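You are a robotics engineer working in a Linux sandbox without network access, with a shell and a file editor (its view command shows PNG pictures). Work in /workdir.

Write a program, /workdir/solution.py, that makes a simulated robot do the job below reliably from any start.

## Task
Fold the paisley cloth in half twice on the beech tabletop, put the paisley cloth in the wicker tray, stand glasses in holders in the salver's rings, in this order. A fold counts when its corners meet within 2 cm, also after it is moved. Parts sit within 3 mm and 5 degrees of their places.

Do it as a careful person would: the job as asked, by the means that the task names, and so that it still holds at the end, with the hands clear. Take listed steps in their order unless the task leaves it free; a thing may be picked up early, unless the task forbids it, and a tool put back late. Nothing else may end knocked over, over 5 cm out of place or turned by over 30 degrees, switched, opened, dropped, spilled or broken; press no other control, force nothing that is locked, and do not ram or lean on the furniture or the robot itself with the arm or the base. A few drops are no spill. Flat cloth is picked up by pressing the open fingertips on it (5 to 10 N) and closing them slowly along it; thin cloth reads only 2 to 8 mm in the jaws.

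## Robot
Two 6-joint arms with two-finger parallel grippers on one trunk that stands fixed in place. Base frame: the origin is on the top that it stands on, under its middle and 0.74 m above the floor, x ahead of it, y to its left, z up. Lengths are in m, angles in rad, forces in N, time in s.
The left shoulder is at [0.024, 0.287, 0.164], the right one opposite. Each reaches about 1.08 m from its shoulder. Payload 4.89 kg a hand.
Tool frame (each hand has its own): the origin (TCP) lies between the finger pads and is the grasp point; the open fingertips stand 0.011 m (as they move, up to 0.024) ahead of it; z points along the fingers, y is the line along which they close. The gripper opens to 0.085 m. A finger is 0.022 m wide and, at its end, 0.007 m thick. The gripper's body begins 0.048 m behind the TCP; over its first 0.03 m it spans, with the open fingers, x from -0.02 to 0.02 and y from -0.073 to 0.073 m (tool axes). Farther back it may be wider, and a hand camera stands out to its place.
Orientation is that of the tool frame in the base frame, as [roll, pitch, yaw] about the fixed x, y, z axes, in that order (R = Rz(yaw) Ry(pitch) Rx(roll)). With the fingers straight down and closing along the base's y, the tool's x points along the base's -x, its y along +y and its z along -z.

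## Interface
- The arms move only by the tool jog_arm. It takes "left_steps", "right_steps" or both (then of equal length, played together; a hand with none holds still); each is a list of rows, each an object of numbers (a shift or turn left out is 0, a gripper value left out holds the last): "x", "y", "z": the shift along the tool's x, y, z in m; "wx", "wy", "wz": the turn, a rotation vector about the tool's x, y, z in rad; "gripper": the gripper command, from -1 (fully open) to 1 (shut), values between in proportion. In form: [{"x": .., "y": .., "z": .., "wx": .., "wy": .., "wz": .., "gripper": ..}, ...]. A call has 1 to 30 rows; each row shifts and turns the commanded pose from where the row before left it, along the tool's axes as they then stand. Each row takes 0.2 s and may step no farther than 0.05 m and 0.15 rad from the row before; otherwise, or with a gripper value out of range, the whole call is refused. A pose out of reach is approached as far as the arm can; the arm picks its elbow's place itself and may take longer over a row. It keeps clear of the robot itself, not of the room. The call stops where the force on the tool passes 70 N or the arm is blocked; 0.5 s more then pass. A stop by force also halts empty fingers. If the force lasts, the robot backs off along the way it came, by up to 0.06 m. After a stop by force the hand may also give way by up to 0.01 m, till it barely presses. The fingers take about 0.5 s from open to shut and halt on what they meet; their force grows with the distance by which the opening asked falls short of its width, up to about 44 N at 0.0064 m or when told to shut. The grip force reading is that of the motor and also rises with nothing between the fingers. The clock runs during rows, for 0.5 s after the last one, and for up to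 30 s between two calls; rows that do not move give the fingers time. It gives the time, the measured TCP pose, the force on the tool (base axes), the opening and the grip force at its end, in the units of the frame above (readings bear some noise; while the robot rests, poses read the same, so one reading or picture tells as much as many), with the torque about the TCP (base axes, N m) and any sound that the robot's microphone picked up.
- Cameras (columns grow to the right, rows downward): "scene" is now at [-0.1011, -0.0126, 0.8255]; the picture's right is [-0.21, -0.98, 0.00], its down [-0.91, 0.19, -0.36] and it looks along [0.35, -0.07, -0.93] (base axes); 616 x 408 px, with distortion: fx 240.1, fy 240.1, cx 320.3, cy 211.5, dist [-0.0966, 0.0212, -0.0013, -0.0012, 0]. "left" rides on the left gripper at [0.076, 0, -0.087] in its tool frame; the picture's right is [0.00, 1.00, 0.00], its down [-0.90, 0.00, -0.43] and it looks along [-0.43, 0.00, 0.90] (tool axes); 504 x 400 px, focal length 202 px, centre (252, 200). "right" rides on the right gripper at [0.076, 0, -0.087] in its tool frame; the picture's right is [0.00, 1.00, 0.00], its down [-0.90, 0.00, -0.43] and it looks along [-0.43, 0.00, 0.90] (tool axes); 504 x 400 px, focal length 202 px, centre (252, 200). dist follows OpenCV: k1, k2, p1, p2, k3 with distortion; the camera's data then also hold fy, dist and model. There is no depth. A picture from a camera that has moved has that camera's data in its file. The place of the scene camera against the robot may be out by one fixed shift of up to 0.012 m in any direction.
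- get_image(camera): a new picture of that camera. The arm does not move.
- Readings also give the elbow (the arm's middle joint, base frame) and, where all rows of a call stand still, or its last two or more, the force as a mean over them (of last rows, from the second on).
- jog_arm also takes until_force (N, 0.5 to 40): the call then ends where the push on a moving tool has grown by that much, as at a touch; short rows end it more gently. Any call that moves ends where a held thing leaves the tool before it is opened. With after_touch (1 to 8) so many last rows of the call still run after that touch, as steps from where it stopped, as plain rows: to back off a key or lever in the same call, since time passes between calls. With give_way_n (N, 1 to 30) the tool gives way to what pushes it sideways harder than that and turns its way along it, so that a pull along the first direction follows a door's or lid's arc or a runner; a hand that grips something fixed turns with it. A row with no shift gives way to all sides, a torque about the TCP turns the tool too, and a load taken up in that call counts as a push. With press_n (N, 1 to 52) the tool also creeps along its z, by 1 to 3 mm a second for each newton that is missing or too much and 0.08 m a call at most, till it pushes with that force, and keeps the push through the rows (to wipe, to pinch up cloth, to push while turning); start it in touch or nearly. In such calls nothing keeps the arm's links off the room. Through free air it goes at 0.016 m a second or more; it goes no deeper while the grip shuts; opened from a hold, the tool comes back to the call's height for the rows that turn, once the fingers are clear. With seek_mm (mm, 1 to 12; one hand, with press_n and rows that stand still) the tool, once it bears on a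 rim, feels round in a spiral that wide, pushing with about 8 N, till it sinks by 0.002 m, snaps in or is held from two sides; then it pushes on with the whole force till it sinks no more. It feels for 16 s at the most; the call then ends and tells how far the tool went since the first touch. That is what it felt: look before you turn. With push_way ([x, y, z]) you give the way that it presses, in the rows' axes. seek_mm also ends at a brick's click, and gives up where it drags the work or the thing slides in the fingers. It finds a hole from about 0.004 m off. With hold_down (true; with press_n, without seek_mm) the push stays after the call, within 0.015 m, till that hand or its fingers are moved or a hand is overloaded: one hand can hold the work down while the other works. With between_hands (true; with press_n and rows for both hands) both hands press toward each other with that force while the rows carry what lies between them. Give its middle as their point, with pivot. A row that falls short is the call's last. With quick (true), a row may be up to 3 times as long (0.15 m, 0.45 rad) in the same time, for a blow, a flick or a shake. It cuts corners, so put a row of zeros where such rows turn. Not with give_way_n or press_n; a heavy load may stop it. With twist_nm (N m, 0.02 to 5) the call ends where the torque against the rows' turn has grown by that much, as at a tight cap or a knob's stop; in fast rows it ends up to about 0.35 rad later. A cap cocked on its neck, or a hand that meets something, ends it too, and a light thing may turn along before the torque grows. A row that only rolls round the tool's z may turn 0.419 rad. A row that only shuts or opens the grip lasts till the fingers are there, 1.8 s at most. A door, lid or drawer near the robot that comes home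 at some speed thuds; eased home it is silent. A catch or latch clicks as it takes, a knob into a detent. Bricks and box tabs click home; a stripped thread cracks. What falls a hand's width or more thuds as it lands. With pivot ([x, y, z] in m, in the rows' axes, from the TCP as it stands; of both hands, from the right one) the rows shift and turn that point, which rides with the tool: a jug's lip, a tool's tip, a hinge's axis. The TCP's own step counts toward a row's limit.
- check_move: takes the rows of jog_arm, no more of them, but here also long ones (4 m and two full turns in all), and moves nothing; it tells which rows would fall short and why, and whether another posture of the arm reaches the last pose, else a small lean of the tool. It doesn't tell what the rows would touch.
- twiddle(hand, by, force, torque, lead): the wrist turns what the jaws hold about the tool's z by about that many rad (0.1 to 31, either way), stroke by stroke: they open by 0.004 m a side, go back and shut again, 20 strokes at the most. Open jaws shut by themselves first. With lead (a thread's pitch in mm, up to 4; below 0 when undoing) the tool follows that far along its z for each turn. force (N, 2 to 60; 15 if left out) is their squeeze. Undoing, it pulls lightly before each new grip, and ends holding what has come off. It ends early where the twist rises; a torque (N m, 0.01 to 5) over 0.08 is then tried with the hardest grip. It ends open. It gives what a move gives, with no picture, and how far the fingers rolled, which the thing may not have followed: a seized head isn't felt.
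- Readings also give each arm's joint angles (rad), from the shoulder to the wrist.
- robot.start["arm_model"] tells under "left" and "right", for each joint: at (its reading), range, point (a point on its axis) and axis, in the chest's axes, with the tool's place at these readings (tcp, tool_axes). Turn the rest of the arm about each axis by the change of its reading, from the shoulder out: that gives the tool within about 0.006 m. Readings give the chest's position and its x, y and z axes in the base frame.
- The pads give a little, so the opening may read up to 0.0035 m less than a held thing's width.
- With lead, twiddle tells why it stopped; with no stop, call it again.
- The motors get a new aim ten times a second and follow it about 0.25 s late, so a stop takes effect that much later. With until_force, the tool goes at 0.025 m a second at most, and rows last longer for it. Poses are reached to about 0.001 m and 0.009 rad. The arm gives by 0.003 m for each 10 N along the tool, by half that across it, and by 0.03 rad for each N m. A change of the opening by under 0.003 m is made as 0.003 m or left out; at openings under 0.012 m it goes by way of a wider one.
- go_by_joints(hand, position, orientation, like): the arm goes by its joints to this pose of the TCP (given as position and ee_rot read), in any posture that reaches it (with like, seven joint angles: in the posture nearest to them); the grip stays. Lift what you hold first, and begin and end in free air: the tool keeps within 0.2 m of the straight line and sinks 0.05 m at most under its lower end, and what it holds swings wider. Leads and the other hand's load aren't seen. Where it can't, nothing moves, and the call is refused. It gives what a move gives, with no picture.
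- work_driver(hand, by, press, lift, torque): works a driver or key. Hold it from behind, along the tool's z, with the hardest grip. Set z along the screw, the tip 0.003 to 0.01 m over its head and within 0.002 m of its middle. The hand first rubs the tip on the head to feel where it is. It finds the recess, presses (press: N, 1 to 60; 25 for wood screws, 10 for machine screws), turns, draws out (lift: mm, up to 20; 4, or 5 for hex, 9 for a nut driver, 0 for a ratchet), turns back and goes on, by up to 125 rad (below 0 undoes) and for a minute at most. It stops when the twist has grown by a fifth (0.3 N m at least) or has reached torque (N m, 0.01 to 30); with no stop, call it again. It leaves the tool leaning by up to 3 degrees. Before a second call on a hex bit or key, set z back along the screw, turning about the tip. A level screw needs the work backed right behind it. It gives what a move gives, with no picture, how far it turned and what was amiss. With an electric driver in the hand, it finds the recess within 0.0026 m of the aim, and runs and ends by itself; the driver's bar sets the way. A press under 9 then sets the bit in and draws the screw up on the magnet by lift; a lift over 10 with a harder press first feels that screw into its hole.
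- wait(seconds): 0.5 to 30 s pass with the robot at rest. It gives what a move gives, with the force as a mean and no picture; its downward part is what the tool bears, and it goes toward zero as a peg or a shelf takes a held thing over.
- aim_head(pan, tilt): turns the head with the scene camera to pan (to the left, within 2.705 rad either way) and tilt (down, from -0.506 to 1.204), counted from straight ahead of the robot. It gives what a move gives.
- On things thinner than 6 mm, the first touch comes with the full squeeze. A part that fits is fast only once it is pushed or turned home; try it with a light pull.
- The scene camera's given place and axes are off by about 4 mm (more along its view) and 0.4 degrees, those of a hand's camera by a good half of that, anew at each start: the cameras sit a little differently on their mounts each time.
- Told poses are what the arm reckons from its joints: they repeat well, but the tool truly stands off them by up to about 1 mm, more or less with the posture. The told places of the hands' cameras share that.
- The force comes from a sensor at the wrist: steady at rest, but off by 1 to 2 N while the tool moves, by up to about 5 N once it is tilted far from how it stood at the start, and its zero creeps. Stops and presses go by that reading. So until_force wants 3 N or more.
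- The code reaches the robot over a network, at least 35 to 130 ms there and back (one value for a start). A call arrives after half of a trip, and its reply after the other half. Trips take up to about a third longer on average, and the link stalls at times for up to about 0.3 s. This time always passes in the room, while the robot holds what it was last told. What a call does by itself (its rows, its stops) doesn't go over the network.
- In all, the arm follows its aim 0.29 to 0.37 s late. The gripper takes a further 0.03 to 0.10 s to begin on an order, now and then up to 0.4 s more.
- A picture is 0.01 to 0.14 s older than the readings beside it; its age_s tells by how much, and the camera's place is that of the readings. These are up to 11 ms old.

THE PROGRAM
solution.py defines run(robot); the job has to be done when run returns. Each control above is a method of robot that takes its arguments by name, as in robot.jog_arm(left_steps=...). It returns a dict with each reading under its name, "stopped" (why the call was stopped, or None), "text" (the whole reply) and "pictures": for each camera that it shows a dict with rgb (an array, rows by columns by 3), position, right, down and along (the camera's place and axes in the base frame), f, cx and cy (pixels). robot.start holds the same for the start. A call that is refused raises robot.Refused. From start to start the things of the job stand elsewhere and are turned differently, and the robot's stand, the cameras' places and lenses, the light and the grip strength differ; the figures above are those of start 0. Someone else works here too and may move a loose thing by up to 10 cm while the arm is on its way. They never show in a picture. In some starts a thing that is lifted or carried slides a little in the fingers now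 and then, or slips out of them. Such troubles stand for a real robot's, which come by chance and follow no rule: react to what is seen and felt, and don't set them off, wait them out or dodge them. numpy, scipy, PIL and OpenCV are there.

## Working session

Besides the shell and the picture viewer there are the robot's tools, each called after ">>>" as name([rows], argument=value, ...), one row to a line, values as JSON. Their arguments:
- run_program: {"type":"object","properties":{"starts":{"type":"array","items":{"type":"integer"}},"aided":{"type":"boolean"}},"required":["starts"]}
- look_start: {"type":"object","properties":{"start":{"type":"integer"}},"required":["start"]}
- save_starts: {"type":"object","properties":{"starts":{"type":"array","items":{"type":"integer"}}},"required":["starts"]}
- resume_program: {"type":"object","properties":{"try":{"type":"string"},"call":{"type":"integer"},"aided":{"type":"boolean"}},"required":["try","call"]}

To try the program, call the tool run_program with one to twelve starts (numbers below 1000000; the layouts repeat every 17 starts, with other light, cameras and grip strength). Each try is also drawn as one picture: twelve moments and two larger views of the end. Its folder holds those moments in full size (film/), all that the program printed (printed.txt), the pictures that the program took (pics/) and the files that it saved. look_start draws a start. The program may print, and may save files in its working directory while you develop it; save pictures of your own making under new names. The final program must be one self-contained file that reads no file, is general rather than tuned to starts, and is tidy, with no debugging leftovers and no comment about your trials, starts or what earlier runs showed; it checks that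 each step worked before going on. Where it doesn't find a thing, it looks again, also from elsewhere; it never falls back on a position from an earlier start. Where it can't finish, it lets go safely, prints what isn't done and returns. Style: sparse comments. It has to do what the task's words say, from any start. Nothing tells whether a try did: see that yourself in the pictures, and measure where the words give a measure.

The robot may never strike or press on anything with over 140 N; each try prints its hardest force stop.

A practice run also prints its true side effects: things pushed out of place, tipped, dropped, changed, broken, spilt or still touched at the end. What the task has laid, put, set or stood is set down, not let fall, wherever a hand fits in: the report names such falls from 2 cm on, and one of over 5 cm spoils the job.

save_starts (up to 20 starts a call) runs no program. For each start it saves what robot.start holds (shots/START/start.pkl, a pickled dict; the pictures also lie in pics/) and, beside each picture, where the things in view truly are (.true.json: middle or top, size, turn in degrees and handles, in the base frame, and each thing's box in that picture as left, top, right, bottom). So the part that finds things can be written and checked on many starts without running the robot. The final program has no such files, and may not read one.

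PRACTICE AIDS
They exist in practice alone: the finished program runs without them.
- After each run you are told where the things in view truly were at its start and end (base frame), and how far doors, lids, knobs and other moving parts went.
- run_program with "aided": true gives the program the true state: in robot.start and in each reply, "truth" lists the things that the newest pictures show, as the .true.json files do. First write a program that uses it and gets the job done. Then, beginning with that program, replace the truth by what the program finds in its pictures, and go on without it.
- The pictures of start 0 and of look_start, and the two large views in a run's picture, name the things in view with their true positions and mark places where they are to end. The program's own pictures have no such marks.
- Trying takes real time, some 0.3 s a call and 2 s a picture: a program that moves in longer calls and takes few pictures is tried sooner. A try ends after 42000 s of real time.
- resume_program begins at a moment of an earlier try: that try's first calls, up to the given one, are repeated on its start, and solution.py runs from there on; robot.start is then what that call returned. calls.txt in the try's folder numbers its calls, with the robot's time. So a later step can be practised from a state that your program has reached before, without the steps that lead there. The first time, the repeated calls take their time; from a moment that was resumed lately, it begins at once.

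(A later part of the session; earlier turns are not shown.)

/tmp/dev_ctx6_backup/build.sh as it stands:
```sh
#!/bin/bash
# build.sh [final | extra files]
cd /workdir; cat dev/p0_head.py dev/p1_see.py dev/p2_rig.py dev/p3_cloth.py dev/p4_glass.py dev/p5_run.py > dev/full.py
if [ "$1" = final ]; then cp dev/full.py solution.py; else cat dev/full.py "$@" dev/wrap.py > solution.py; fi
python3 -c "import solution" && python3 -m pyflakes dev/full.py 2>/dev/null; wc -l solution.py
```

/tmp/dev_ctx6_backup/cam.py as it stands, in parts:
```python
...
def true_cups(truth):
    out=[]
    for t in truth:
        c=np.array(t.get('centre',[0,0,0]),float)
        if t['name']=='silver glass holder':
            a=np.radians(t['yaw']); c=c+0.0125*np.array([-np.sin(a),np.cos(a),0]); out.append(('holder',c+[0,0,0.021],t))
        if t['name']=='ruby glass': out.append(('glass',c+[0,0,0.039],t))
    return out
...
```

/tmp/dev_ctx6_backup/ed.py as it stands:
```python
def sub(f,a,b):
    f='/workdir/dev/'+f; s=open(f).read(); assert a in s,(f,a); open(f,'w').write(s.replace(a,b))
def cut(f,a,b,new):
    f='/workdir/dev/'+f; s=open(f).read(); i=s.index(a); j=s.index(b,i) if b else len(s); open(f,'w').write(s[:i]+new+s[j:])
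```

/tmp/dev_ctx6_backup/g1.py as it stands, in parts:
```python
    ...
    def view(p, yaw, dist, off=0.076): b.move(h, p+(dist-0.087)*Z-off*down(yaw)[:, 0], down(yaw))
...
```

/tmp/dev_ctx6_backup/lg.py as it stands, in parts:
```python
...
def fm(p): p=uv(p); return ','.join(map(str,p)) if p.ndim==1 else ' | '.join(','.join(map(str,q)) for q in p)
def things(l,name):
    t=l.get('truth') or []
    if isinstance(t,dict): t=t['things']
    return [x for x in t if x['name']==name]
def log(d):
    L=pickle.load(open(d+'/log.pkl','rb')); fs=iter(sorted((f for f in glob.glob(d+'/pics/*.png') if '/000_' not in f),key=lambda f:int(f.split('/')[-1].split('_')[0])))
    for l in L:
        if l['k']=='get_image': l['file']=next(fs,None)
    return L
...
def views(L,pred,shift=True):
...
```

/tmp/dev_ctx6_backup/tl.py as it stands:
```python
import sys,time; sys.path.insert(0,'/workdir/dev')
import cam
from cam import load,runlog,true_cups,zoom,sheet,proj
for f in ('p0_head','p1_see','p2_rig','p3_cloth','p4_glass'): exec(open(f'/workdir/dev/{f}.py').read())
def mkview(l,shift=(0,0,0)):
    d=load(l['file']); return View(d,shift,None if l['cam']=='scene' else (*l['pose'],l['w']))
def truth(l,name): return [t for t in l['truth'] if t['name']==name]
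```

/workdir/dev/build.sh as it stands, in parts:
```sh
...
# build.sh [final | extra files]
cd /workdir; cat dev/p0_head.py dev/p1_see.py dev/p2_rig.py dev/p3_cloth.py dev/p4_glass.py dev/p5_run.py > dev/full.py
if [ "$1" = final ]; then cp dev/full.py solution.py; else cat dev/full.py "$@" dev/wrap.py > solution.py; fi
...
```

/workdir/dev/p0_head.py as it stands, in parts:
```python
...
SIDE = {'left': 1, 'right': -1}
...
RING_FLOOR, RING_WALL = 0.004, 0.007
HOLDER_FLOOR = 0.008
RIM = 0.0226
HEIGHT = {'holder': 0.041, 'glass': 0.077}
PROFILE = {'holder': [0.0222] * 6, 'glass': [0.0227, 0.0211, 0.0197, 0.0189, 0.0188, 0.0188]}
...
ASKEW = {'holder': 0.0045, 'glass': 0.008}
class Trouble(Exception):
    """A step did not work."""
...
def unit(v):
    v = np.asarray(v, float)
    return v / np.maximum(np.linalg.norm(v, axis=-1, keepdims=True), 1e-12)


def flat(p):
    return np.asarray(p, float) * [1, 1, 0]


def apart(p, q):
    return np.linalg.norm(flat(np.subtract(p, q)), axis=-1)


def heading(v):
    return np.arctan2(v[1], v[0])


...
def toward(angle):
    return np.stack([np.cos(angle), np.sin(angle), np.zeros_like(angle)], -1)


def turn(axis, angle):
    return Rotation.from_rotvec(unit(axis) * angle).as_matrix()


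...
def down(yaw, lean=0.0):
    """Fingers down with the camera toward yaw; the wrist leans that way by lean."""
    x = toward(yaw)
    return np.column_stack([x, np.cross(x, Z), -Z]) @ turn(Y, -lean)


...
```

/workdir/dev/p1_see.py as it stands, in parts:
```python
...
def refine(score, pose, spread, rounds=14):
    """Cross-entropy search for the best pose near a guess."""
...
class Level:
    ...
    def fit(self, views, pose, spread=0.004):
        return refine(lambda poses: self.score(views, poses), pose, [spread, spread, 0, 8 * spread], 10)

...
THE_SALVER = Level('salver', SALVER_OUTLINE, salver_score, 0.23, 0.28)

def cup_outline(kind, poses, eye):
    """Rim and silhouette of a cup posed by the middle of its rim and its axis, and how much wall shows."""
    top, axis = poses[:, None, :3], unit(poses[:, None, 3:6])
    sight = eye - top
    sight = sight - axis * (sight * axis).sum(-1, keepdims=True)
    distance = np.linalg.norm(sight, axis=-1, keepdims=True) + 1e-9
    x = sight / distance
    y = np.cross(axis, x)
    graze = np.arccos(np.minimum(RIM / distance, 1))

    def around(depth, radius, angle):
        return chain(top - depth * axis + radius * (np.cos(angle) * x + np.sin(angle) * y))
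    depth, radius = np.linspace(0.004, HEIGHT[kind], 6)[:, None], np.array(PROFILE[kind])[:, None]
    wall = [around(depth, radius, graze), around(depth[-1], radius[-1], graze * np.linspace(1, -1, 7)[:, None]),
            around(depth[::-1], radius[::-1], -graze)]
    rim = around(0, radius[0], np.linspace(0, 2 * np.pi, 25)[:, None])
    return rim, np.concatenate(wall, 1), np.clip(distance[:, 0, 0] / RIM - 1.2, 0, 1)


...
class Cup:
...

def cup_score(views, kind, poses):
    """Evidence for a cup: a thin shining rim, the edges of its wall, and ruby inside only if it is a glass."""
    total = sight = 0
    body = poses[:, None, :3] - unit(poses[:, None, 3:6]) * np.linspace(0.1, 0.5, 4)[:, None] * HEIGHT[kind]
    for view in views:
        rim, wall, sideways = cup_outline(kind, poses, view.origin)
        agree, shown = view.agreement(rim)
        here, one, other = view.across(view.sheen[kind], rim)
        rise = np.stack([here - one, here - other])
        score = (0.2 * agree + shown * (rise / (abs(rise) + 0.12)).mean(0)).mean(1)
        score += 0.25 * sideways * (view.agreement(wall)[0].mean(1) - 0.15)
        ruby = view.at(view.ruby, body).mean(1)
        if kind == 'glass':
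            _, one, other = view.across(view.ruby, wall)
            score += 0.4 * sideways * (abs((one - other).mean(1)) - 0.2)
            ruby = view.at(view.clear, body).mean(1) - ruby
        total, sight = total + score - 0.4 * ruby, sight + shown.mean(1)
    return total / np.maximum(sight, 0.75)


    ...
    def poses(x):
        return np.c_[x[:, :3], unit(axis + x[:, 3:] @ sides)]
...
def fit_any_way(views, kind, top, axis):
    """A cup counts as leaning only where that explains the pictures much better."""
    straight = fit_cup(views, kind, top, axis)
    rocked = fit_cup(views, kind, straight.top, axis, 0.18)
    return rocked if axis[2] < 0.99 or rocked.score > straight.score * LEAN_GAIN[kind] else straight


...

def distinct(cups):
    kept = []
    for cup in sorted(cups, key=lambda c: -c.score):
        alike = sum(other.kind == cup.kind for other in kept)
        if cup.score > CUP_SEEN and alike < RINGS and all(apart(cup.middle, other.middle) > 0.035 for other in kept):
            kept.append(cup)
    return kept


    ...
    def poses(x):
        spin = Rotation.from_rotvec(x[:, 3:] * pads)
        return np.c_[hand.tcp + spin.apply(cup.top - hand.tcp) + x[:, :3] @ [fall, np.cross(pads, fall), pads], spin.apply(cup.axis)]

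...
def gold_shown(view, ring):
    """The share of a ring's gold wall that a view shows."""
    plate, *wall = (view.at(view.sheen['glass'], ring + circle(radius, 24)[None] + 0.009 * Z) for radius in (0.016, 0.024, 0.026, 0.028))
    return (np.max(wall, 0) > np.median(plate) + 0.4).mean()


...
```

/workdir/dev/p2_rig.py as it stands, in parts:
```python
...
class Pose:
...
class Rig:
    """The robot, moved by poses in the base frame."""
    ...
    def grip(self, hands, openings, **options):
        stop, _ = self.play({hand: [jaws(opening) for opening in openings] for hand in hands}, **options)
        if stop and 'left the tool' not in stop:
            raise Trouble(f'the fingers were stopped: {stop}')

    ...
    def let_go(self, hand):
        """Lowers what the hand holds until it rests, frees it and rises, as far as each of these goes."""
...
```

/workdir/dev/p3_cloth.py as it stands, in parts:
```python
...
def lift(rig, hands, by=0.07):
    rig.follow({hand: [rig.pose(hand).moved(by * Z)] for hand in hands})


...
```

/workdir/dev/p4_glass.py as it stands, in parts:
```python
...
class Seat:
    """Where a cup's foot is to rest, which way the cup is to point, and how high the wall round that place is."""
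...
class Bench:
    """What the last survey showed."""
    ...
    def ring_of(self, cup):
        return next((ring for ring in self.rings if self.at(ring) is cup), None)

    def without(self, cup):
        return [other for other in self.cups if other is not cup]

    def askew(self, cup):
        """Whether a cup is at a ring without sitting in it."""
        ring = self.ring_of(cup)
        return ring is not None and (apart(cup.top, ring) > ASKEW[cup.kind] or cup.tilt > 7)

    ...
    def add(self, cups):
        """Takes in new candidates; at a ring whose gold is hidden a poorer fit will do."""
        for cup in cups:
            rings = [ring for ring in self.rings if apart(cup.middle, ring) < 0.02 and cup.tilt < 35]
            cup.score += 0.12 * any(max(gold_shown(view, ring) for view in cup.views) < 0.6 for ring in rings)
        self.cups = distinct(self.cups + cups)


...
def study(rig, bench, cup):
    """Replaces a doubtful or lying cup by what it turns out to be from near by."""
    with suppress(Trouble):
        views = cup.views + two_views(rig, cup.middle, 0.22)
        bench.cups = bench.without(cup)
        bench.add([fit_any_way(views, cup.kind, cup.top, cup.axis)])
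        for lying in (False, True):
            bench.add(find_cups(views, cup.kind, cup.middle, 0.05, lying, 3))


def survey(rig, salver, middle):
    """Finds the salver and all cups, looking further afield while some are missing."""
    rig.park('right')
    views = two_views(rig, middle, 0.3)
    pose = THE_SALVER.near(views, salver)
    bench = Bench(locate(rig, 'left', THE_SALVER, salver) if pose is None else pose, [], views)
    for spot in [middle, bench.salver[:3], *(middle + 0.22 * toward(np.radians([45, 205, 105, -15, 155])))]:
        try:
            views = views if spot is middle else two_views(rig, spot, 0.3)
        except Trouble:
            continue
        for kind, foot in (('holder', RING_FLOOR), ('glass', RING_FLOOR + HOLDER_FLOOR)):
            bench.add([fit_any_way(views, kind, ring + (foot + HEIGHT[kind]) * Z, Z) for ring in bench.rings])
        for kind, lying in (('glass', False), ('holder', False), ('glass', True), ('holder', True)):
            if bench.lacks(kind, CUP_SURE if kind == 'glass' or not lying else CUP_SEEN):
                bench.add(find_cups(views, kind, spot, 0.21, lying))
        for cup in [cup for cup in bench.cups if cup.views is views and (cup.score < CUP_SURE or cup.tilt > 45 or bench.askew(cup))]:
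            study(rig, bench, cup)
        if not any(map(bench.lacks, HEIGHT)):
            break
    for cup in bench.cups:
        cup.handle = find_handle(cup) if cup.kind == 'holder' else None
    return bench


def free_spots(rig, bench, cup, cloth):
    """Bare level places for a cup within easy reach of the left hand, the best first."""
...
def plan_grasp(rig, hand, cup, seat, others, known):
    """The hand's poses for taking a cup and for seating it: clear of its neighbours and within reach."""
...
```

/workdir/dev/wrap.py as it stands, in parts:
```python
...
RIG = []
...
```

View /tmp/m.png

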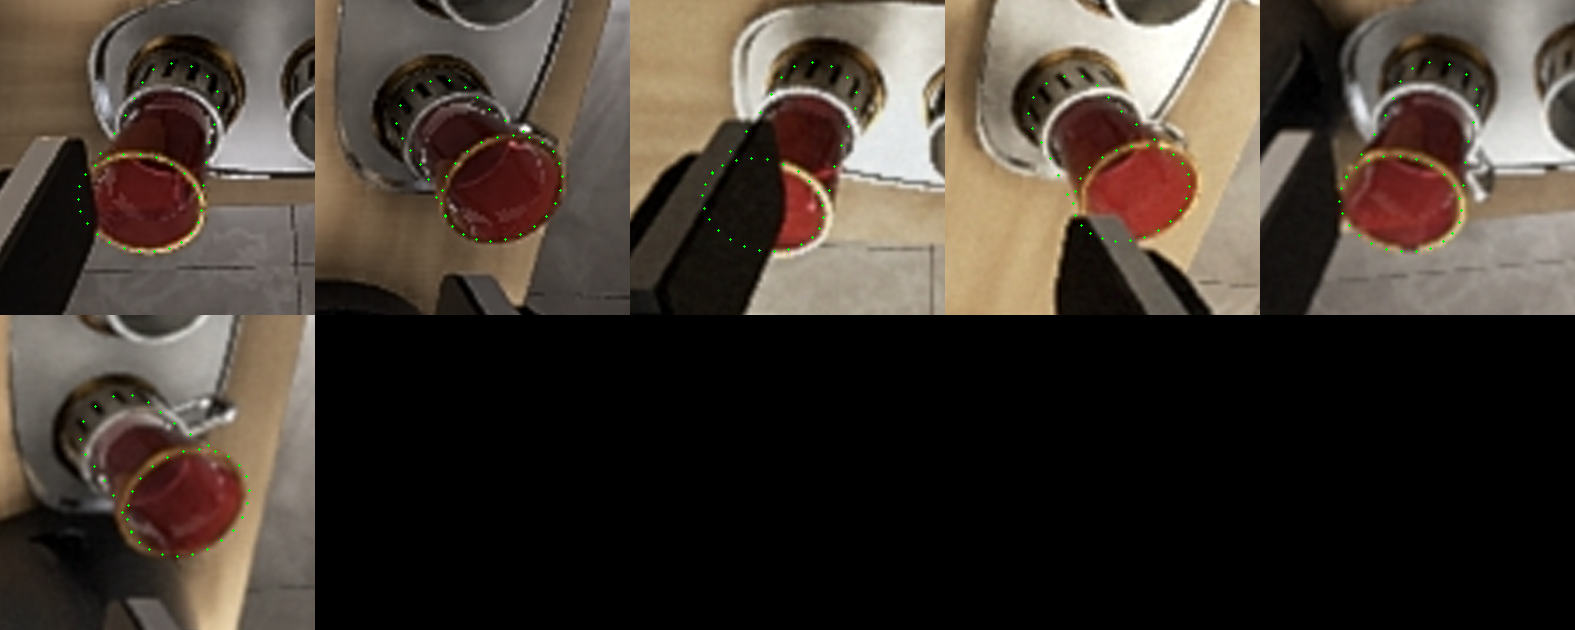

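```bash
cd /workdir/dev; python3 - <<'E'
from ed import *
sub('p1_see.py','''def cup_outline(kind, poses, eye):
    """Rim and silhouette of a cup posed by the middle of its rim and its axis, and how much wall shows."""''','''def cup_outline(kind, poses, eye, share):
    """Rim and silhouette of a cup's upper share, posed by the middle of its rim and its axis, and how much wall shows."""''')
sub('p1_see.py',"    depth, radius = np.linspace(0.004, HEIGHT[kind], 6)[:, None], np.array(PROFILE[kind])[:, None]\n",
"    depth = np.linspace(0.004, share * HEIGHT[kind], 6)[:, None]\n    radius = np.interp(depth, np.linspace(0.004, HEIGHT[kind], 6), PROFILE[kind])\n")
sub('p1_see.py',"def cup_score(views, kind, poses):","def cup_score(views, kind, poses, share=1.0):")
sub('p1_see.py',"np.linspace(0.1, 0.5, 4)[:, None] * HEIGHT[kind]","np.linspace(0.1, 0.5, 4)[:, None] * share * HEIGHT[kind]")
sub('p1_see.py',"cup_outline(kind, poses, view.origin)","cup_outline(kind, poses, view.origin, share)")
sub('p1_see.py','''def distinct(cups):''','''def ring_cups(views, ring):
    """Candidates for what stands in a ring: a holder, or a glass of which the holder hides the lower half."""
    def upper_half(tops):
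        return cup_score(views, 'glass', np.c_[tops, np.tile(Z, (len(tops), 1))], 0.52) - 20 * abs(tops[:, 2] - height)
    height = RING_FLOOR + HOLDER_FLOOR + HEIGHT['glass']
    top, score = refine(upper_half, ring + height * Z, [0.004, 0.004, 0.001])
    return [fit_any_way(views, 'holder', ring + (RING_FLOOR + HEIGHT['holder']) * Z, Z), Cup('glass', top, Z, score, views)]


def distinct(cups):''')
sub('p0_head.py',"HEIGHT = {'holder': 0.041, 'glass': 0.077}","HEIGHT = {'holder': 0.042, 'glass': 0.078}")
sub('p4_glass.py','''        for kind, foot in (('holder', RING_FLOOR), ('glass', RING_FLOOR + HOLDER_FLOOR)):
            bench.add([fit_any_way(views, kind, ring + (foot + HEIGHT[kind]) * Z, Z) for ring in bench.rings])
''','''        for ring in bench.rings:
            bench.add(ring_cups(views, ring))
''')
sub('p4_glass.py','''        bench.cups = bench.without(cup)
        bench.add([fit_any_way(views, cup.kind, cup.top, cup.axis)])
''','''        ring, bench.cups = bench.ring_of(cup), bench.without(cup)
        bench.add([fit_any_way(views, cup.kind, cup.top, cup.axis)] + ([] if ring is None else ring_cups(views, ring)))
''')
sub('p4_glass.py',"(apart(cup.top, ring) > ASKEW[cup.kind] or cup.tilt > 7)","(apart(cup.top, ring) > ASKEW[cup.kind] or cup.kind == 'holder' and cup.tilt > 7)")
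E
cat > t32.py <<'E'
from lg import *
from tl import *
for d,n in (('014_start0',228),('014_start12',184),('015_start4',698),('020_start2',222),('020_start2',945),('020_start2',143),('020_start4',95),('020_start4',129),('020_start4',138)):
    L=log('runs/'+d); ls=[l for l in L if l['k']=='get_image' and l['n']<=n][-2:]; V2=views(L,lambda l:any(l is x for x in ls))
    s=things(ls[1],'tea salver')[0]; b=Bench(THE_SALVER.fit(V2,np.r_[flat(s['centre']),np.radians(s['yaw'])])[0],[],V2)
    T=true_cups(things(ls[1],'silver glass holder')+things(ls[1],'ruby glass'))
    print(d,n,' || '.join(''.join(t[0][0] for t in T if apart(t[1],r)<.02)+': '+' '.join('%s %s %.2f t%.0f'%(c.kind[0],fm(c.top-r),c.score,c.tilt) for c in ring_cups(V2,r))+' gold %.2f'%max(gold_shown(v,r) for v in V2) for r in b.rings))
E
python3 t32.py
```

```text
014_start0 228 hg: h 0,0,48 0.29 t0 g -2,-3,90 0.87 t0 gold 0.16 || h: h -2,2,47 0.85 t0 g 2,25,90 -0.31 t0 gold 0.16 || h: h -1,2,45 0.81 t0 g -15,28,90 -0.34 t0 gold 0.08
014_start12 184 hg: h 1,2,50 0.22 t0 g -1,-2,90 0.65 t0 gold 0.04 || h: h 0,2,49 0.74 t0 g 1,7,90 -0.40 t0 gold 0.24 || h: h 0,-1,45 0.78 t0 g -1,9,90 -0.43 t0 gold 0.28
015_start4 698 hg: h 4,1,48 0.30 t0 g 1,-1,90 0.92 t0 gold 0.28 || h: h 2,-1,48 0.82 t0 g 11,27,90 -0.22 t0 gold 0.16 || h: h 0,-1,47 0.86 t0 g 0,5,90 -0.42 t0 gold 0.16
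020_start2 222 hg: h 3,0,49 0.22 t0 g 2,-2,90 0.73 t0 gold 0.16 || h: h 1,0,47 0.81 t0 g 12,25,90 -0.26 t0 gold 0.16 || h: h 0,1,45 0.81 t0 g -6,27,90 -0.25 t0 gold 0.40
020_start2 945 hg: h 2,-1,46 0.17 t0 g 2,-1,90 0.77 t0 gold 0.16 || hg: h 1,1,48 0.26 t0 g 1,-1,90 0.75 t0 gold 0.04 || h: h -1,1,46 0.81 t0 g 2,10,90 -0.32 t0 gold 0.24
020_start2 143 h: h 4,3,49 0.87 t0 g 17,22,90 -0.33 t0 gold 0.20 || : h 1,10,47 0.25 t0 g 14,26,90 -0.32 t0 gold 0.36 || : h 1,9,47 0.29 t0 g -9,32,90 -0.27 t0 gold 0.76
020_start4 95 h: h 1,-5,45 0.59 t11 g 5,-1,90 -0.45 t0 gold 0.20 || : h -1,16,47 0.37 t26 g 11,32,90 -0.25 t0 gold 0.88 || : h -10,18,50 0.36 t32 g 7,-6,90 -0.48 t0 gold 0.92
020_start4 129 h: h 0,-2,41 0.47 t0 g -12,6,90 -0.31 t0 gold 0.16 || : h -10,5,46 0.24 t15 g 8,14,90 -0.16 t0 gold 1.00 || : h -3,12,46 0.37 t22 g -3,32,90 0.05 t0 gold 0.72
020_start4 138 h: h 0,-3,43 0.59 t0 g 8,2,90 -0.37 t0 gold 0.04 || : h 6,-1,44 0.30 t10 g 5,13,90 -0.30 t0 gold 0.84 || : h -1,5,48 0.34 t0 g 0,14,90 -0.22 t0 gold 0.92
```

```bash
cd /workdir/dev; python3 - <<'E'
from ed import *
sub('p1_see.py',"return cup_score(views, 'glass', np.c_[tops, np.tile(Z, (len(tops), 1))], 0.52) - 20 * abs(tops[:, 2] - height)","return 1.4 * cup_score(views, 'glass', np.c_[tops, np.tile(Z, (len(tops), 1))], 0.52) - 30 * abs(tops[:, 2] - height)")
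E
cat > x4.py <<'E'

_key = {0:0.5408,1:0.5545,2:0.6435,3:0.6349,4:0.5612,5:0.5485,6:0.5448,7:0.558,8:0.537,9:0.555,10:0.5659,11:0.543,12:0.6051,13:0.5303,14:0.6206,15:0.5313,16:0.5606}
def which(rig): return min(_key, key=lambda k: abs(_key[k] - rig.robot.start['left_position'][0]))
# layout: kind, n-th carry of that kind to a ring or holder, share of the way, topple heading (deg), tilt (deg)
DROP = {2: ('glass', 3, .1, 225, 35), 4: ('glass', 1, .6, 180, 35), 0: ('holder', 2, .3, 100, 65), 8: ('glass', 2, .4, 290, 35),
        5: ('glass', 2, 1, 0, 8), 7: ('holder', 1, 1, 45, 12), 3: ('glass', 1, .1, 90, 35)}
KICK = {1: .009, 6: -.009}
COUNT, NOW = {}, {}
_mirrored, _take, _move, _fs = mirrored, take, Rig.move, fold_and_stow
def mirrored(points, near, far):
    out = _mirrored(points, near, far); COUNT['m'] = COUNT.get('m', 0) + 1
    off = KICK.get(which(RIG[0]), 0) * (COUNT['m'] == 2) * unit(far['left'] - far['right'])
    return {hand: point + off for hand, point in out.items()}
def take(rig, hand, cup, pick):
    NOW['cup'] = _take(rig, hand, cup, pick)
    return NOW['cup']
def move2(rig, hand, *poses, **options):
    f = sys._getframe(1); d = DROP.get(which(rig))
    if d and f.f_code.co_name == 'transfer' and 'cup' in NOW:
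        cup = NOW.pop('cup')
        if f.f_locals['seat'].kind != 'table':
            COUNT[cup.kind] = COUNT.get(cup.kind, 0) + 1
            if (cup.kind, COUNT[cup.kind]) == d[:2]:
                part = poses[:max(1, int(d[2] * len(poses)))]; last = part[-1]
                _move(rig, hand, *part, **options)
                tipped = Pose(last.tcp, turn(np.cross(Z, toward(np.radians(d[3]))), np.radians(d[4])) @ last.axes)
                if rig.reaches({hand: [tipped]}): _move(rig, hand, tipped)
                else: print('no tilt')
                rig.grip([hand], [0.085, 0.085]); rig.grip([hand], [0.085] * 2); lift(rig, [hand], .05); rig.grip([hand], [0, 0])
                raise Trouble('DROPPED ON PURPOSE')
    return _move(rig, hand, *poses, **options)
Rig.move = move2
def fold_and_stow(rig, cloth, tray):
    try: _fs(rig, cloth, tray)
    except Trouble as t:
        print('CLOTH', t)
        for hand in SIDE: rig.let_go(hand)
E
./build.sh dev/x4.py; cat > t33.py <<'E'
from lg import *
from tl import *
class R(Rig):
    def __init__(s): s.base={'left':np.array([.06,.42,0]),'right':np.array([.06,-.42,0])}; s.n=0
    def pose(s,h): return Pose(np.array([.2,-.2,.25]),down(1.))
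    def reaches(s,w): s.n+=1; return True
r=R()
def show(p): return p and [(fm(q.tcp),round(np.degrees(heading(q.axes[:,0]))),round(np.degrees(np.arccos(-q.axes[2,2]))),round(q.axes[2,1],2)) for q in p]
a=unit([1,.3,.05]); g=Cup('glass',np.array([-.09,-.25,.0227]),a,1,[])
spot=np.array([.15,-.15,0])
t=time.time()
print(show(plan_grasp(r,'left',g,Seat('table',spot,Z),[],{})),time.time()-t)
ax=toward(np.radians(-10.)); print(show(plan_grasp(r,'right',g,Seat('table',spot+RIM*Z-.039*ax,ax),[],{})))
a=unit([1,.3,0]); h=Cup('holder',np.array([.0,-.25,.0235]),a,1,[],turn(a,np.radians(-30))@np.cross(Z,a))
print(h.handle,show(plan_grasp(r,'left',h,Seat('table',spot,Z),[],{})))
print(show(plan_grasp(r,'left',h,Seat('table',spot+RIM*Z-.021*ax,ax),[],{})))
h=Cup('holder',np.array([.16,-.12,.05]),Z,1,[],toward(np.radians(-45.)))
print(show(plan_grasp(r,'left',h,Seat('ring',np.array([.16,-.35,.004]),Z,.007,toward(np.radians(45.))),[],{})))
L=log('runs/020_start2'); ls=[l for l in L if l['k']=='get_image' and l['n']<=945][-2:]; V2=views(L,lambda l:any(l is x for x in ls))
s=[l for l in L if l['k']=='ret' and l['name']=='survey'][-1]['out']; b=Bench(s[0],[Cup(**c) for c in s[1]],V2)
print([(fm(x),x) for x in free_spots(r,b,[c for c in b.cups if c.tilt>45][0],None)])
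E
python3 t33.py
```

```text
1671 solution.py
[('-258,-103,28', -163, 35, np.float64(-0.0)), ('4,-217,58', 0, 52, np.float64(0.0))] 0.06144857406616211
[('-260,-103,29', 17, 22, np.float64(-0.0)), ('10,-226,30', -10, 25, np.float64(-0.0))]
[-0.2489  0.8295 -0.5   ] [('-189,-170,31', 17, 25, np.float64(0.0)), ('-5,-207,28', 0, 65, np.float64(0.0))]
[('-189,-170,31', 17, 25, np.float64(0.0)), ('4,-218,30', -10, 25, np.float64(-0.0))]
[('30,-200,45', 0, 22, np.float64(0.0)), ('-132,-362,41', 25, 22, np.float64(0.0))]
[('-124,-198,0', array([ 0.0523, -0.2279,  0.    ])), ('-86,-135,0', array([ 0.0343, -0.1559,  0.    ])), ('-63,-192,0', array([ 0.0913, -0.1799,  0.    ]))]
```

```bash
cd /workdir && wc -l dev/p*.py solution.py && cat dev/x4.py && cat dev/wrap.py && ls runs | tail -5
```

```text
   119 dev/p0_head.py
   460 dev/p1_see.py
   208 dev/p2_rig.py
   354 dev/p3_cloth.py
   407 dev/p4_glass.py
    30 dev/p5_run.py
  1671 solution.py
  3249 total

_key = {0:0.5408,1:0.5545,2:0.6435,3:0.6349,4:0.5612,5:0.5485,6:0.5448,7:0.558,8:0.537,9:0.555,10:0.5659,11:0.543,12:0.6051,13:0.5303,14:0.6206,15:0.5313,16:0.5606}
def which(rig): return min(_key, key=lambda k: abs(_key[k] - rig.robot.start['left_position'][0]))
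# layout: kind, n-th carry of that kind to a ring or holder, share of the way, topple heading (deg), tilt (deg)
DROP = {2: ('glass', 3, .1, 225, 35), 4: ('glass', 1, .6, 180, 35), 0: ('holder', 2, .3, 100, 65), 8: ('glass', 2, .4, 290, 35),
        5: ('glass', 2, 1, 0, 8), 7: ('holder', 1, 1, 45, 12), 3: ('glass', 1, .1, 90, 35)}
KICK = {1: .009, 6: -.009}
COUNT, NOW = {}, {}
_mirrored, _take, _move, _fs = mirrored, take, Rig.move, fold_and_stow
def mirrored(points, near, far):
    out = _mirrored(points, near, far); COUNT['m'] = COUNT.get('m', 0) + 1
    off = KICK.get(which(RIG[0]), 0) * (COUNT['m'] == 2) * unit(far['left'] - far['right'])
    return {hand: point + off for hand, point in out.items()}
def take(rig, hand, cup, pick):
    NOW['cup'] = _take(rig, hand, cup, pick)
    return NOW['cup']
def move2(rig, hand, *poses, **options):
    f = sys._getframe(1); d = DROP.get(which(rig))
    if d and f.f_code.co_name == 'transfer' and 'cup' in NOW:
        cup = NOW.pop('cup')
        if f.f_locals['seat'].kind != 'table':
            COUNT[cup.kind] = COUNT.get(cup.kind, 0) + 1
            if (cup.kind, COUNT[cup.kind]) == d[:2]:
                part = poses[:max(1, int(d[2] * len(poses)))]; last = part[-1]
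                _move(rig, hand, *part, **options)
                tipped = Pose(last.tcp, turn(np.cross(Z, toward(np.radians(d[3]))), np.radians(d[4])) @ last.axes)
                if rig.reaches({hand: [tipped]}): _move(rig, hand, tipped)
                else: print('no tilt')
                rig.grip([hand], [0.085, 0.085]); rig.grip([hand], [0.085] * 2); lift(rig, [hand], .05); rig.grip([hand], [0, 0])
                raise Trouble('DROPPED ON PURPOSE')
    return _move(rig, hand, *poses, **options)
Rig.move = move2
def fold_and_stow(rig, cloth, tray):
    try: _fs(rig, cloth, tray)
    except Trouble as t:
        print('CLOTH', t)
        for hand in SIDE: rig.let_go(hand)


# ================================================================ dev logging
import pickle, sys, time, traceback
np.set_printoptions(suppress=True, precision=4, linewidth=200)
LOG = []
def _stack():
    f, out = sys._getframe(2), []
    while f and f.f_code.co_name != 'run':
        out.append(f'{f.f_code.co_name}:{f.f_lineno}'); f = f.f_back
    return out
class Spy:
    def __init__(s, robot): s._r, s.n, s.checks = robot, 0, 0
    def __getattr__(s, k):
        a = getattr(s._r, k)
        if k in ('start', 'Refused'): return a
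        def call(**kw):
            r = a(**kw); s.n += 1
            if k == 'check_move': s.checks += 1; LOG.append(dict(n=s.n, k=k, stack=_stack(), text=r['text'][:300])); return r
            LOG.append(dict(n=s.n, k=k, stack=_stack(), kw={a: b for a, b in kw.items() if 'steps' not in a}, shift=dict(RIG[0].shift),
                            **{a: b for a, b in r.items() if a not in ('pictures', 'text')}, text=r['text'] if r.get('stopped') else ''))
            return r
        return call
RIG = []
def _trace(name):
    f = globals()[name]
    def g(*a, **k):
        t = time.process_time()
        try: r = f(*a, **k)
        except Trouble as e: LOG.append(dict(k='trouble', name=name, text=str(e))); raise
        o = r
        if name == 'survey': o = (r.salver, [dict(vars(c), views=None) for c in r.cups])
        elif name == 'plan_grasp': o = r and [vars(p) for p in r]
        elif name == 'clamp_overhang': o = vars(r[0])
        elif name == 'lay_way': o = [vars(p) for p in r]
        elif hasattr(r, '__dataclass_fields__'): o = dict(vars(r), views=None)
        LOG.append(dict(k='ret', name=name, out=o, cpu=time.process_time()-t, stack=_stack()))
        return r
    globals()[name] = g
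for _n in ('locate camera_shift table_edge find_table top_corner outer_corner skew press pinch_near_corners first_fold clamp_overhang clamp_place second_fold stow lay_way '
           'survey plan_grasp look_again check_seat fit_held lower_into transfer free_spots hinge_lag').split(): _trace(_n)
_near = Level.near
def _near2(s, views, rough):
    r = _near(s, views, rough)
    LOG.append(dict(k='ret', name='near', what=s.name, out=r, score=None if r is None else float(s.score(views, r[None])[0]), stack=_stack())); return r
Level.near = _near2
_init = Rig.__init__
def _init2(s, robot): _init(s, robot); RIG.append(s)
Rig.__init__ = _init2
_run = run
def run(robot):
    spy = Spy(robot)
    try: _run(spy)
    except Exception: print(traceback.format_exc()[-900:])
    finally: pickle.dump(LOG, open('log.pkl', 'wb'))
    print('calls', spy.n, 'checks', spy.checks, 't', RIG[0].state['time'])
020_start4
020_start5
020_start6
020_start7
020_start9
```

```bash
cd /workdir && cat dev/p0_head.py dev/p2_rig.py dev/p5_run.py
```

```text
"""Fold the cloth twice, lay it in the tray, then stand the glasses in holders in the salver's rings."""
import re
from contextlib import suppress
from dataclasses import dataclass, replace
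from functools import cached_property

import cv2
import numpy as np
from scipy.spatial.transform import Rotation

X, Y, Z = np.eye(3)
SIDE = {'left': 1, 'right': -1}

CLOTH = (0.30, 0.40)
BORDER = 0.038
TRAY = (0.222, 0.272, 0.035)
RINGS, RING_PITCH = 3, 0.075
RING_FLOOR, RING_WALL = 0.004, 0.007
HOLDER_FLOOR = 0.008
RIM = 0.0226
HEIGHT = {'holder': 0.042, 'glass': 0.078}
PROFILE = {'holder': [0.0222] * 6, 'glass': [0.0227, 0.0211, 0.0197, 0.0189, 0.0188, 0.0188]}
HANDLE = np.array([(26, -3), (30, -2), (34, -1), (38, -2), (42, -3), (45, -7), (46, -12), (45, -17), (42, -22),
                   (38, -26), (33, -28)]) / 1000

WIDE_OPEN = 0.085
CAMERA = np.array([0.076, 0, -0.087])
WRIST_OFFSET, BASE_RADIUS, POST_RADIUS = 0.134, 0.076, 0.05
TRAVEL_HEIGHT = 0.15
WORK_MIDDLE = np.array([0.4, 0, 0])
PARK_BEARING = {'left': np.radians(130), 'right': np.radians(-143)}

CLOTH_HELD = 0.0013
PRESS, DRAG_PRESS, PIN_PRESS = 7, 5, 4
PINCH_OPEN, PINCH_DEPTH, PINCH_SIDE = 0.046, 0.015, 0.02
PLEAT = 0.037
PINCH_TILT, CLAMP_TILT = np.radians([-5, 70])
OVERHANG = 0.022
STOW_INSET = 0.045
LAY_DOWN = [(0.085, 0.245, 50), (0.085, 0.19, 50), (0.04, 0.14, 45), (-0.02, 0.075, 36), (-0.07, 0.02, 28)]
FOLD_GOOD, FOLD_BAD = 0.011, 0.028
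GRASP_OPEN = 0.064
CUP_SEEN, CUP_SURE = 0.5, 0.72
LEAN_GAIN = {'holder': 1.19, 'glass': 1.3}
ASKEW = {'holder': 0.0045, 'glass': 0.008}


class Trouble(Exception):
    """A step did not work."""


# ---------------------------------------------------------------- geometry

def unit(v):
    v = np.asarray(v, float)
    return v / np.maximum(np.linalg.norm(v, axis=-1, keepdims=True), 1e-12)


def flat(p):
    return np.asarray(p, float) * [1, 1, 0]


def apart(p, q):
    return np.linalg.norm(flat(np.subtract(p, q)), axis=-1)


def heading(v):
    return np.arctan2(v[1], v[0])


def wrap(angle):
    return (angle + np.pi) % (2 * np.pi) - np.pi


def toward(angle):
    return np.stack([np.cos(angle), np.sin(angle), np.zeros_like(angle)], -1)


def turn(axis, angle):
    return Rotation.from_rotvec(unit(axis) * angle).as_matrix()


def swing(a, b):
    """The shortest rotation that takes direction a to direction b."""
    return Rotation.align_vectors([b], [a])[0].as_matrix()


def down(yaw, lean=0.0):
    """Fingers down with the camera toward yaw; the wrist leans that way by lean."""
    x = toward(yaw)
    return np.column_stack([x, np.cross(x, Z), -Z]) @ turn(Y, -lean)


def grid(*ranges):
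    return np.stack(np.meshgrid(*ranges, indexing='ij'), -1).reshape(-1, len(ranges))


def span(middle, reach, step):
    return middle + np.arange(-reach, reach + step / 2, step)


def ground(middle, reach, step, z=0.0):
    """A square of points at one height, laid out as a plan with x along its rows."""
    x, y = np.meshgrid(span(middle[0], reach, step), span(middle[1], reach, step))
    return np.dstack([x, y, np.full_like(x, z)])


def extreme(points, direction):
    along = points @ unit(direction)
    return points[along > along.max() - 0.0015].mean(0)


def chain(points):
    return np.stack([points[..., :-1, :], points[..., 1:, :]], -2)


def circle(radius, count):
    return radius * toward(np.linspace(0, 2 * np.pi, count + 1))



# ---------------------------------------------------------------- motion

@dataclass
class Pose:
    tcp: np.ndarray
    axes: np.ndarray
    opening: float = None

    @property
    def tip(self):
        return self.tcp + fingertip(0) * self.axes[:, 2]

    def moved(self, by, opening=None):
        return Pose(self.tcp + by, self.axes, opening)


def by_tip(tip, axes, opening=None):
    return Pose(tip - fingertip(0) * axes[:, 2], axes, opening)


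def by_finger(tip, axes, opening, other):
    """The pose that has one fingertip at tip and the second finger toward other."""
    across = axes[:, 1] * np.sign(axes[:, 1] @ other)
    return Pose(tip + opening / 2 * across - fingertip(opening) * axes[:, 2], axes, opening)


def jaws(opening):
    return {'gripper': float(np.clip(1 - 2 * opening / WIDE_OPEN, -1, 1))}


class Rig:
    """The robot, moved by poses in the base frame."""

    def __init__(self, robot):
        self.robot, self.state = robot, robot.start
        self.base = {hand: flat(robot.start['arm_model'][hand]['point'][0]) for hand in SIDE}
        self.shift = {hand: np.zeros(3) for hand in SIDE}
        self.shut = dict.fromkeys(SIDE, False)

    def pose(self, hand):
        axes = Rotation.from_euler('xyz', self.state[f'{hand}_ee_rot']).as_matrix()
        return Pose(np.array(self.state[f'{hand}_position']), axes)

    def opening(self, hand):
        return self.state[f'{hand}_grip_width']

    def look(self, camera, masked=True):
        picture = self.robot.get_image(camera=camera)['pictures'][camera]
        if camera not in SIDE:
            return View(picture)
        pose = self.pose(camera)
        return View(picture, self.shift[camera], (pose.tcp, pose.axes, self.opening(camera)) if masked else None)

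    def rows(self, ways, step, angle):
        """Rows through the way points, and for each row the way point that it leads to."""
        here, rows, leads = [self.pose(hand) for hand in ways], {hand: [] for hand in ways}, []
        for index, goals in enumerate(zip(*ways.values())):
            legs = [(goal.tcp - pose.tcp, Rotation.from_matrix(pose.axes.T @ goal.axes).as_rotvec())
                    for pose, goal in zip(here, goals)]
            count = 1 + int(max(max(np.linalg.norm(run) / step, np.linalg.norm(spin) / angle) for run, spin in legs))
            for steps, pose, goal, (run, spin) in zip(rows.values(), here, goals, legs):
                for k in range(count):
                    row = np.r_[run @ pose.axes @ Rotation.from_rotvec(spin * k / count).as_matrix(), spin] / count
                    steps.append(dict(zip(('x', 'y', 'z', 'wx', 'wy', 'wz'), row.tolist())))
                    steps[-1].update({} if goal.opening is None else jaws(goal.opening))
            here, leads = goals, leads + [index] * count
        return rows, leads

    def play(self, rows, **options):
        """Runs rows; gives the reason of a stop and the row in which it came."""
        for first in range(0, len(next(iter(rows.values()))), 30):
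            part = {hand: steps[first:first + 30] for hand, steps in rows.items()}
            self.state = self.robot.jog_arm(**{f'{hand}_steps': steps for hand, steps in part.items()}, **options)
            stop = self.state['stopped']
            row = re.search(r'row (\d+)', stop or '')
            done = int(row[1]) if row else 30
            for hand, steps in part.items():
                self.shut[hand] = [self.shut[hand], *(step['gripper'] == 1 for step in steps[:done] if 'gripper' in step)][-1]
            if stop:
                return stop, first + done - 1
        return None, None

    def follow(self, ways, step=0.045, **options):
        """Goes through way points; tells whether a touch that was asked for ended the move."""
        for _ in range(4):
            rows, leads = self.rows(ways, step, 0.14)
            stop, row = self.play(rows, **options)
            if not stop or 'left the tool' not in stop or any(self.shut[hand] for hand in ways):
                break
            ways = {hand: way[leads[min(row, len(leads) - 1)]:] for hand, way in ways.items()}
        if stop and 'until_force' in options and 'as much as was asked' in stop:
            return True
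        if stop:
            raise Trouble(f'a move was stopped: {stop}')
        if 'press_n' not in options and max(np.linalg.norm(self.pose(hand).tcp - way[-1].tcp) for hand, way in ways.items()) > 0.008:
            raise Trouble('an arm fell short of its goal')
        return False

    def move(self, hand, *poses, **options):
        return self.follow({hand: poses}, **options)

    def grip(self, hands, openings, **options):
        stop, _ = self.play({hand: [jaws(opening) for opening in openings] for hand in hands}, **options)
        if stop and 'left the tool' not in stop:
            raise Trouble(f'the fingers were stopped: {stop}')

    def reaches(self, ways):
        rows = {f'{hand}_steps': steps for hand, steps in self.rows(ways, 0.3, 1.0)[0].items()}
        try:
            return 'every row is in reach' in self.robot.check_move(**rows)['text']
        except self.robot.Refused:
            return False

    def arm_heading(self, hand, bearing, radius):
        return bearing + SIDE[hand] * np.arcsin(min(WRIST_OFFSET / radius, 1))

    def route(self, hand, goal, height=TRAVEL_HEIGHT, start=None, count=None):
        """Way points up, round the arm's base and down, with the wrist's roll kept inside its range."""
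        def polar(pose):
            arm, tilt = flat(pose.tcp) - self.base[hand], Rotation.from_matrix(swing(-Z, pose.axes[:, 2]))
            bearing, radius = heading(arm), np.linalg.norm(arm)
            roll = heading(tilt.inv().apply(pose.axes[:, 0])) - self.arm_heading(hand, bearing, radius)
            return np.r_[bearing, radius, max(pose.tcp[2], height), roll % (2 * np.pi), tilt.as_rotvec()]

        def pose_at(bearing, radius, z, roll, *tilt):
            axes = Rotation.from_rotvec(tilt).as_matrix() @ down(roll + self.arm_heading(hand, bearing, radius))
            return Pose(self.base[hand] + radius * toward(bearing) + z * Z, axes)
        a, b = polar(start or self.pose(hand)), polar(goal)
        count = count or 1 + int(max(abs(b[0] - a[0]) / 0.4, abs(b[3] - a[3]) / 0.95))
        way = [pose_at(*point) for point in np.linspace(a, b, count + 1)]
        way[-1].opening = goal.opening
        return way + [goal]

    def travel(self, goals):
        self.follow({hand: self.route(hand, goal, count=6 if len(goals) > 1 else None) for hand, goal in goals.items()})

    def park(self, *hands):
        places = {hand: self.base[hand] + 0.36 * toward(PARK_BEARING[hand]) + 0.3 * Z for hand in hands}
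        if max(apart(self.pose(hand).tcp, places[hand]) for hand in hands) > 0.01:
            self.travel({hand: Pose(places[hand], down(PARK_BEARING[hand] + np.pi), WIDE_OPEN) for hand in hands})

    def look_down(self, hand, point, height, yaw, back=0.0):
        """A picture from above a point, with the camera toward yaw and set back that way, as nearly as the arm can."""
        point, choices = flat(point), grid([0, 0.4, -0.4, 0.9, -0.9, 1.6, -1.6, np.pi], [0, 0.06], [0, 0.22, 0.45])
        for swerve, rise, lean in sorted(choices, key=lambda choice: abs(choice) @ [1, 15, 3]):
            spin, axes = turn(np.cross(point - self.base[hand], Z), lean), down(yaw + swerve)
            goal = Pose(point + spin @ ((height + rise) * Z - axes @ (CAMERA - back * X)), spin @ axes, WIDE_OPEN)
            way = self.route(hand, goal)
            if goal.tcp[2] > 0.11 and self.reaches({hand: way}):
                self.move(hand, *way, goal)
                return self.look(hand)
        raise Trouble(f'the {hand} hand cannot get a view of the place')

    def calibrate(self, hand, middle):
        """Learns how the hand's camera sits from three views of the flat cloth."""
        bearing = heading(middle - self.base[hand])
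        for _ in range(3):
            self.shift[hand] = np.zeros(3)
            views = [self.look_down(hand, middle + aside * toward(bearing + roll + np.pi / 2), 0.26, bearing + roll)
                     for roll, aside in ((np.pi, 0.1), (np.pi / 2, 0), (-np.pi / 2, 0))]
            shift, agreement = camera_shift(views, middle)
            if agreement > 0.95:
                self.shift[hand] = shift
                return

    def let_go(self, hand):
        """Lowers what the hand holds until it rests, frees it and rises, as far as each of these goes."""
        width = self.opening(hand)
        with suppress(Trouble):
            if self.shut[hand] and width > CLOTH_HELD:
                pose = self.pose(hand)
                self.move(hand, pose.moved(min(0.016 - pose.tip[2], 0) * Z), until_force=4)
        with suppress(Trouble):
            self.grip([hand], [width + 0.016] * 3)
            pose = self.pose(hand)
            self.move(hand, pose.moved(max(TRAVEL_HEIGHT - pose.tcp[2], 0) * Z), step=0.03)


def overviews(rig, hand):
    """Ever more laborious ways to see the table."""
    yield [rig.look('scene')]
    for spot in (WORK_MIDDLE + 0.2 * toward(angle) for angle in np.radians([0, -100, 100])):
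        try:
            yield [rig.look_down(hand, spot, 0.5, yaw) for yaw in (np.pi, np.pi / 2)]
        except Trouble:
            continue


def locate(rig, hand, thing, guess=None, avoid=()):
    """The pose of the cloth, tray or salver, confirmed from near by."""
    def guesses():
        if guess is not None:
            yield guess
        for views in overviews(rig, hand):
            poses = search(views, thing.outline, WORK_MIDDLE, 0.55, 8)
            yield from [pose for pose in poses if all(apart(pose[:3], other[:3]) > 0.2 for other in avoid)][:2]
    for rough in guesses():
        yaws = heading(rough[:3] - rig.base[hand]) + np.radians([200, 130])
        try:
            views = [rig.look_down(hand, rough[:3], thing.height, yaw, 0.17 * thing.height) for yaw in yaws]
        except Trouble:
            continue
        pose = thing.near(views, rough)
        if pose is not None:
            return pose
    raise Trouble(f'the {thing.name} was not found')


# ---------------------------------------------------------------- the job

def do_job(rig, steps):
    rig.park('left', 'right')
    cloth = locate(rig, 'left', THE_CLOTH)
    rig.calibrate('left', cloth[:3])
    tray = locate(rig, 'left', THE_TRAY, avoid=[cloth])
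    salver = locate(rig, 'left', THE_SALVER, avoid=[cloth, tray])
    bench = survey(rig, salver, salver[:3] + 0.12 * unit(flat(-salver[:3])))
    bench = clear_cloth(rig, bench, cloth)
    rig.park('left')
    fold_and_stow(rig, cloth, tray)
    steps.pop(0)
    bench = survey(rig, bench.salver, work_middle(bench))
    persist(rig, bench, lambda bench, failures: next_move(rig, bench, failures))
    steps.pop(0)
    rig.park('left')


def run(robot):
    rig = Rig(robot)
    steps = ['folding the cloth and laying it in the tray', 'standing the glasses in the rings']
    try:
        do_job(rig, steps)
    except Trouble as trouble:
        print(f'Stopped: {trouble}. Not done: {"; ".join(steps) or "nothing"}.')
        for hand in SIDE:
            rig.let_go(hand)
```

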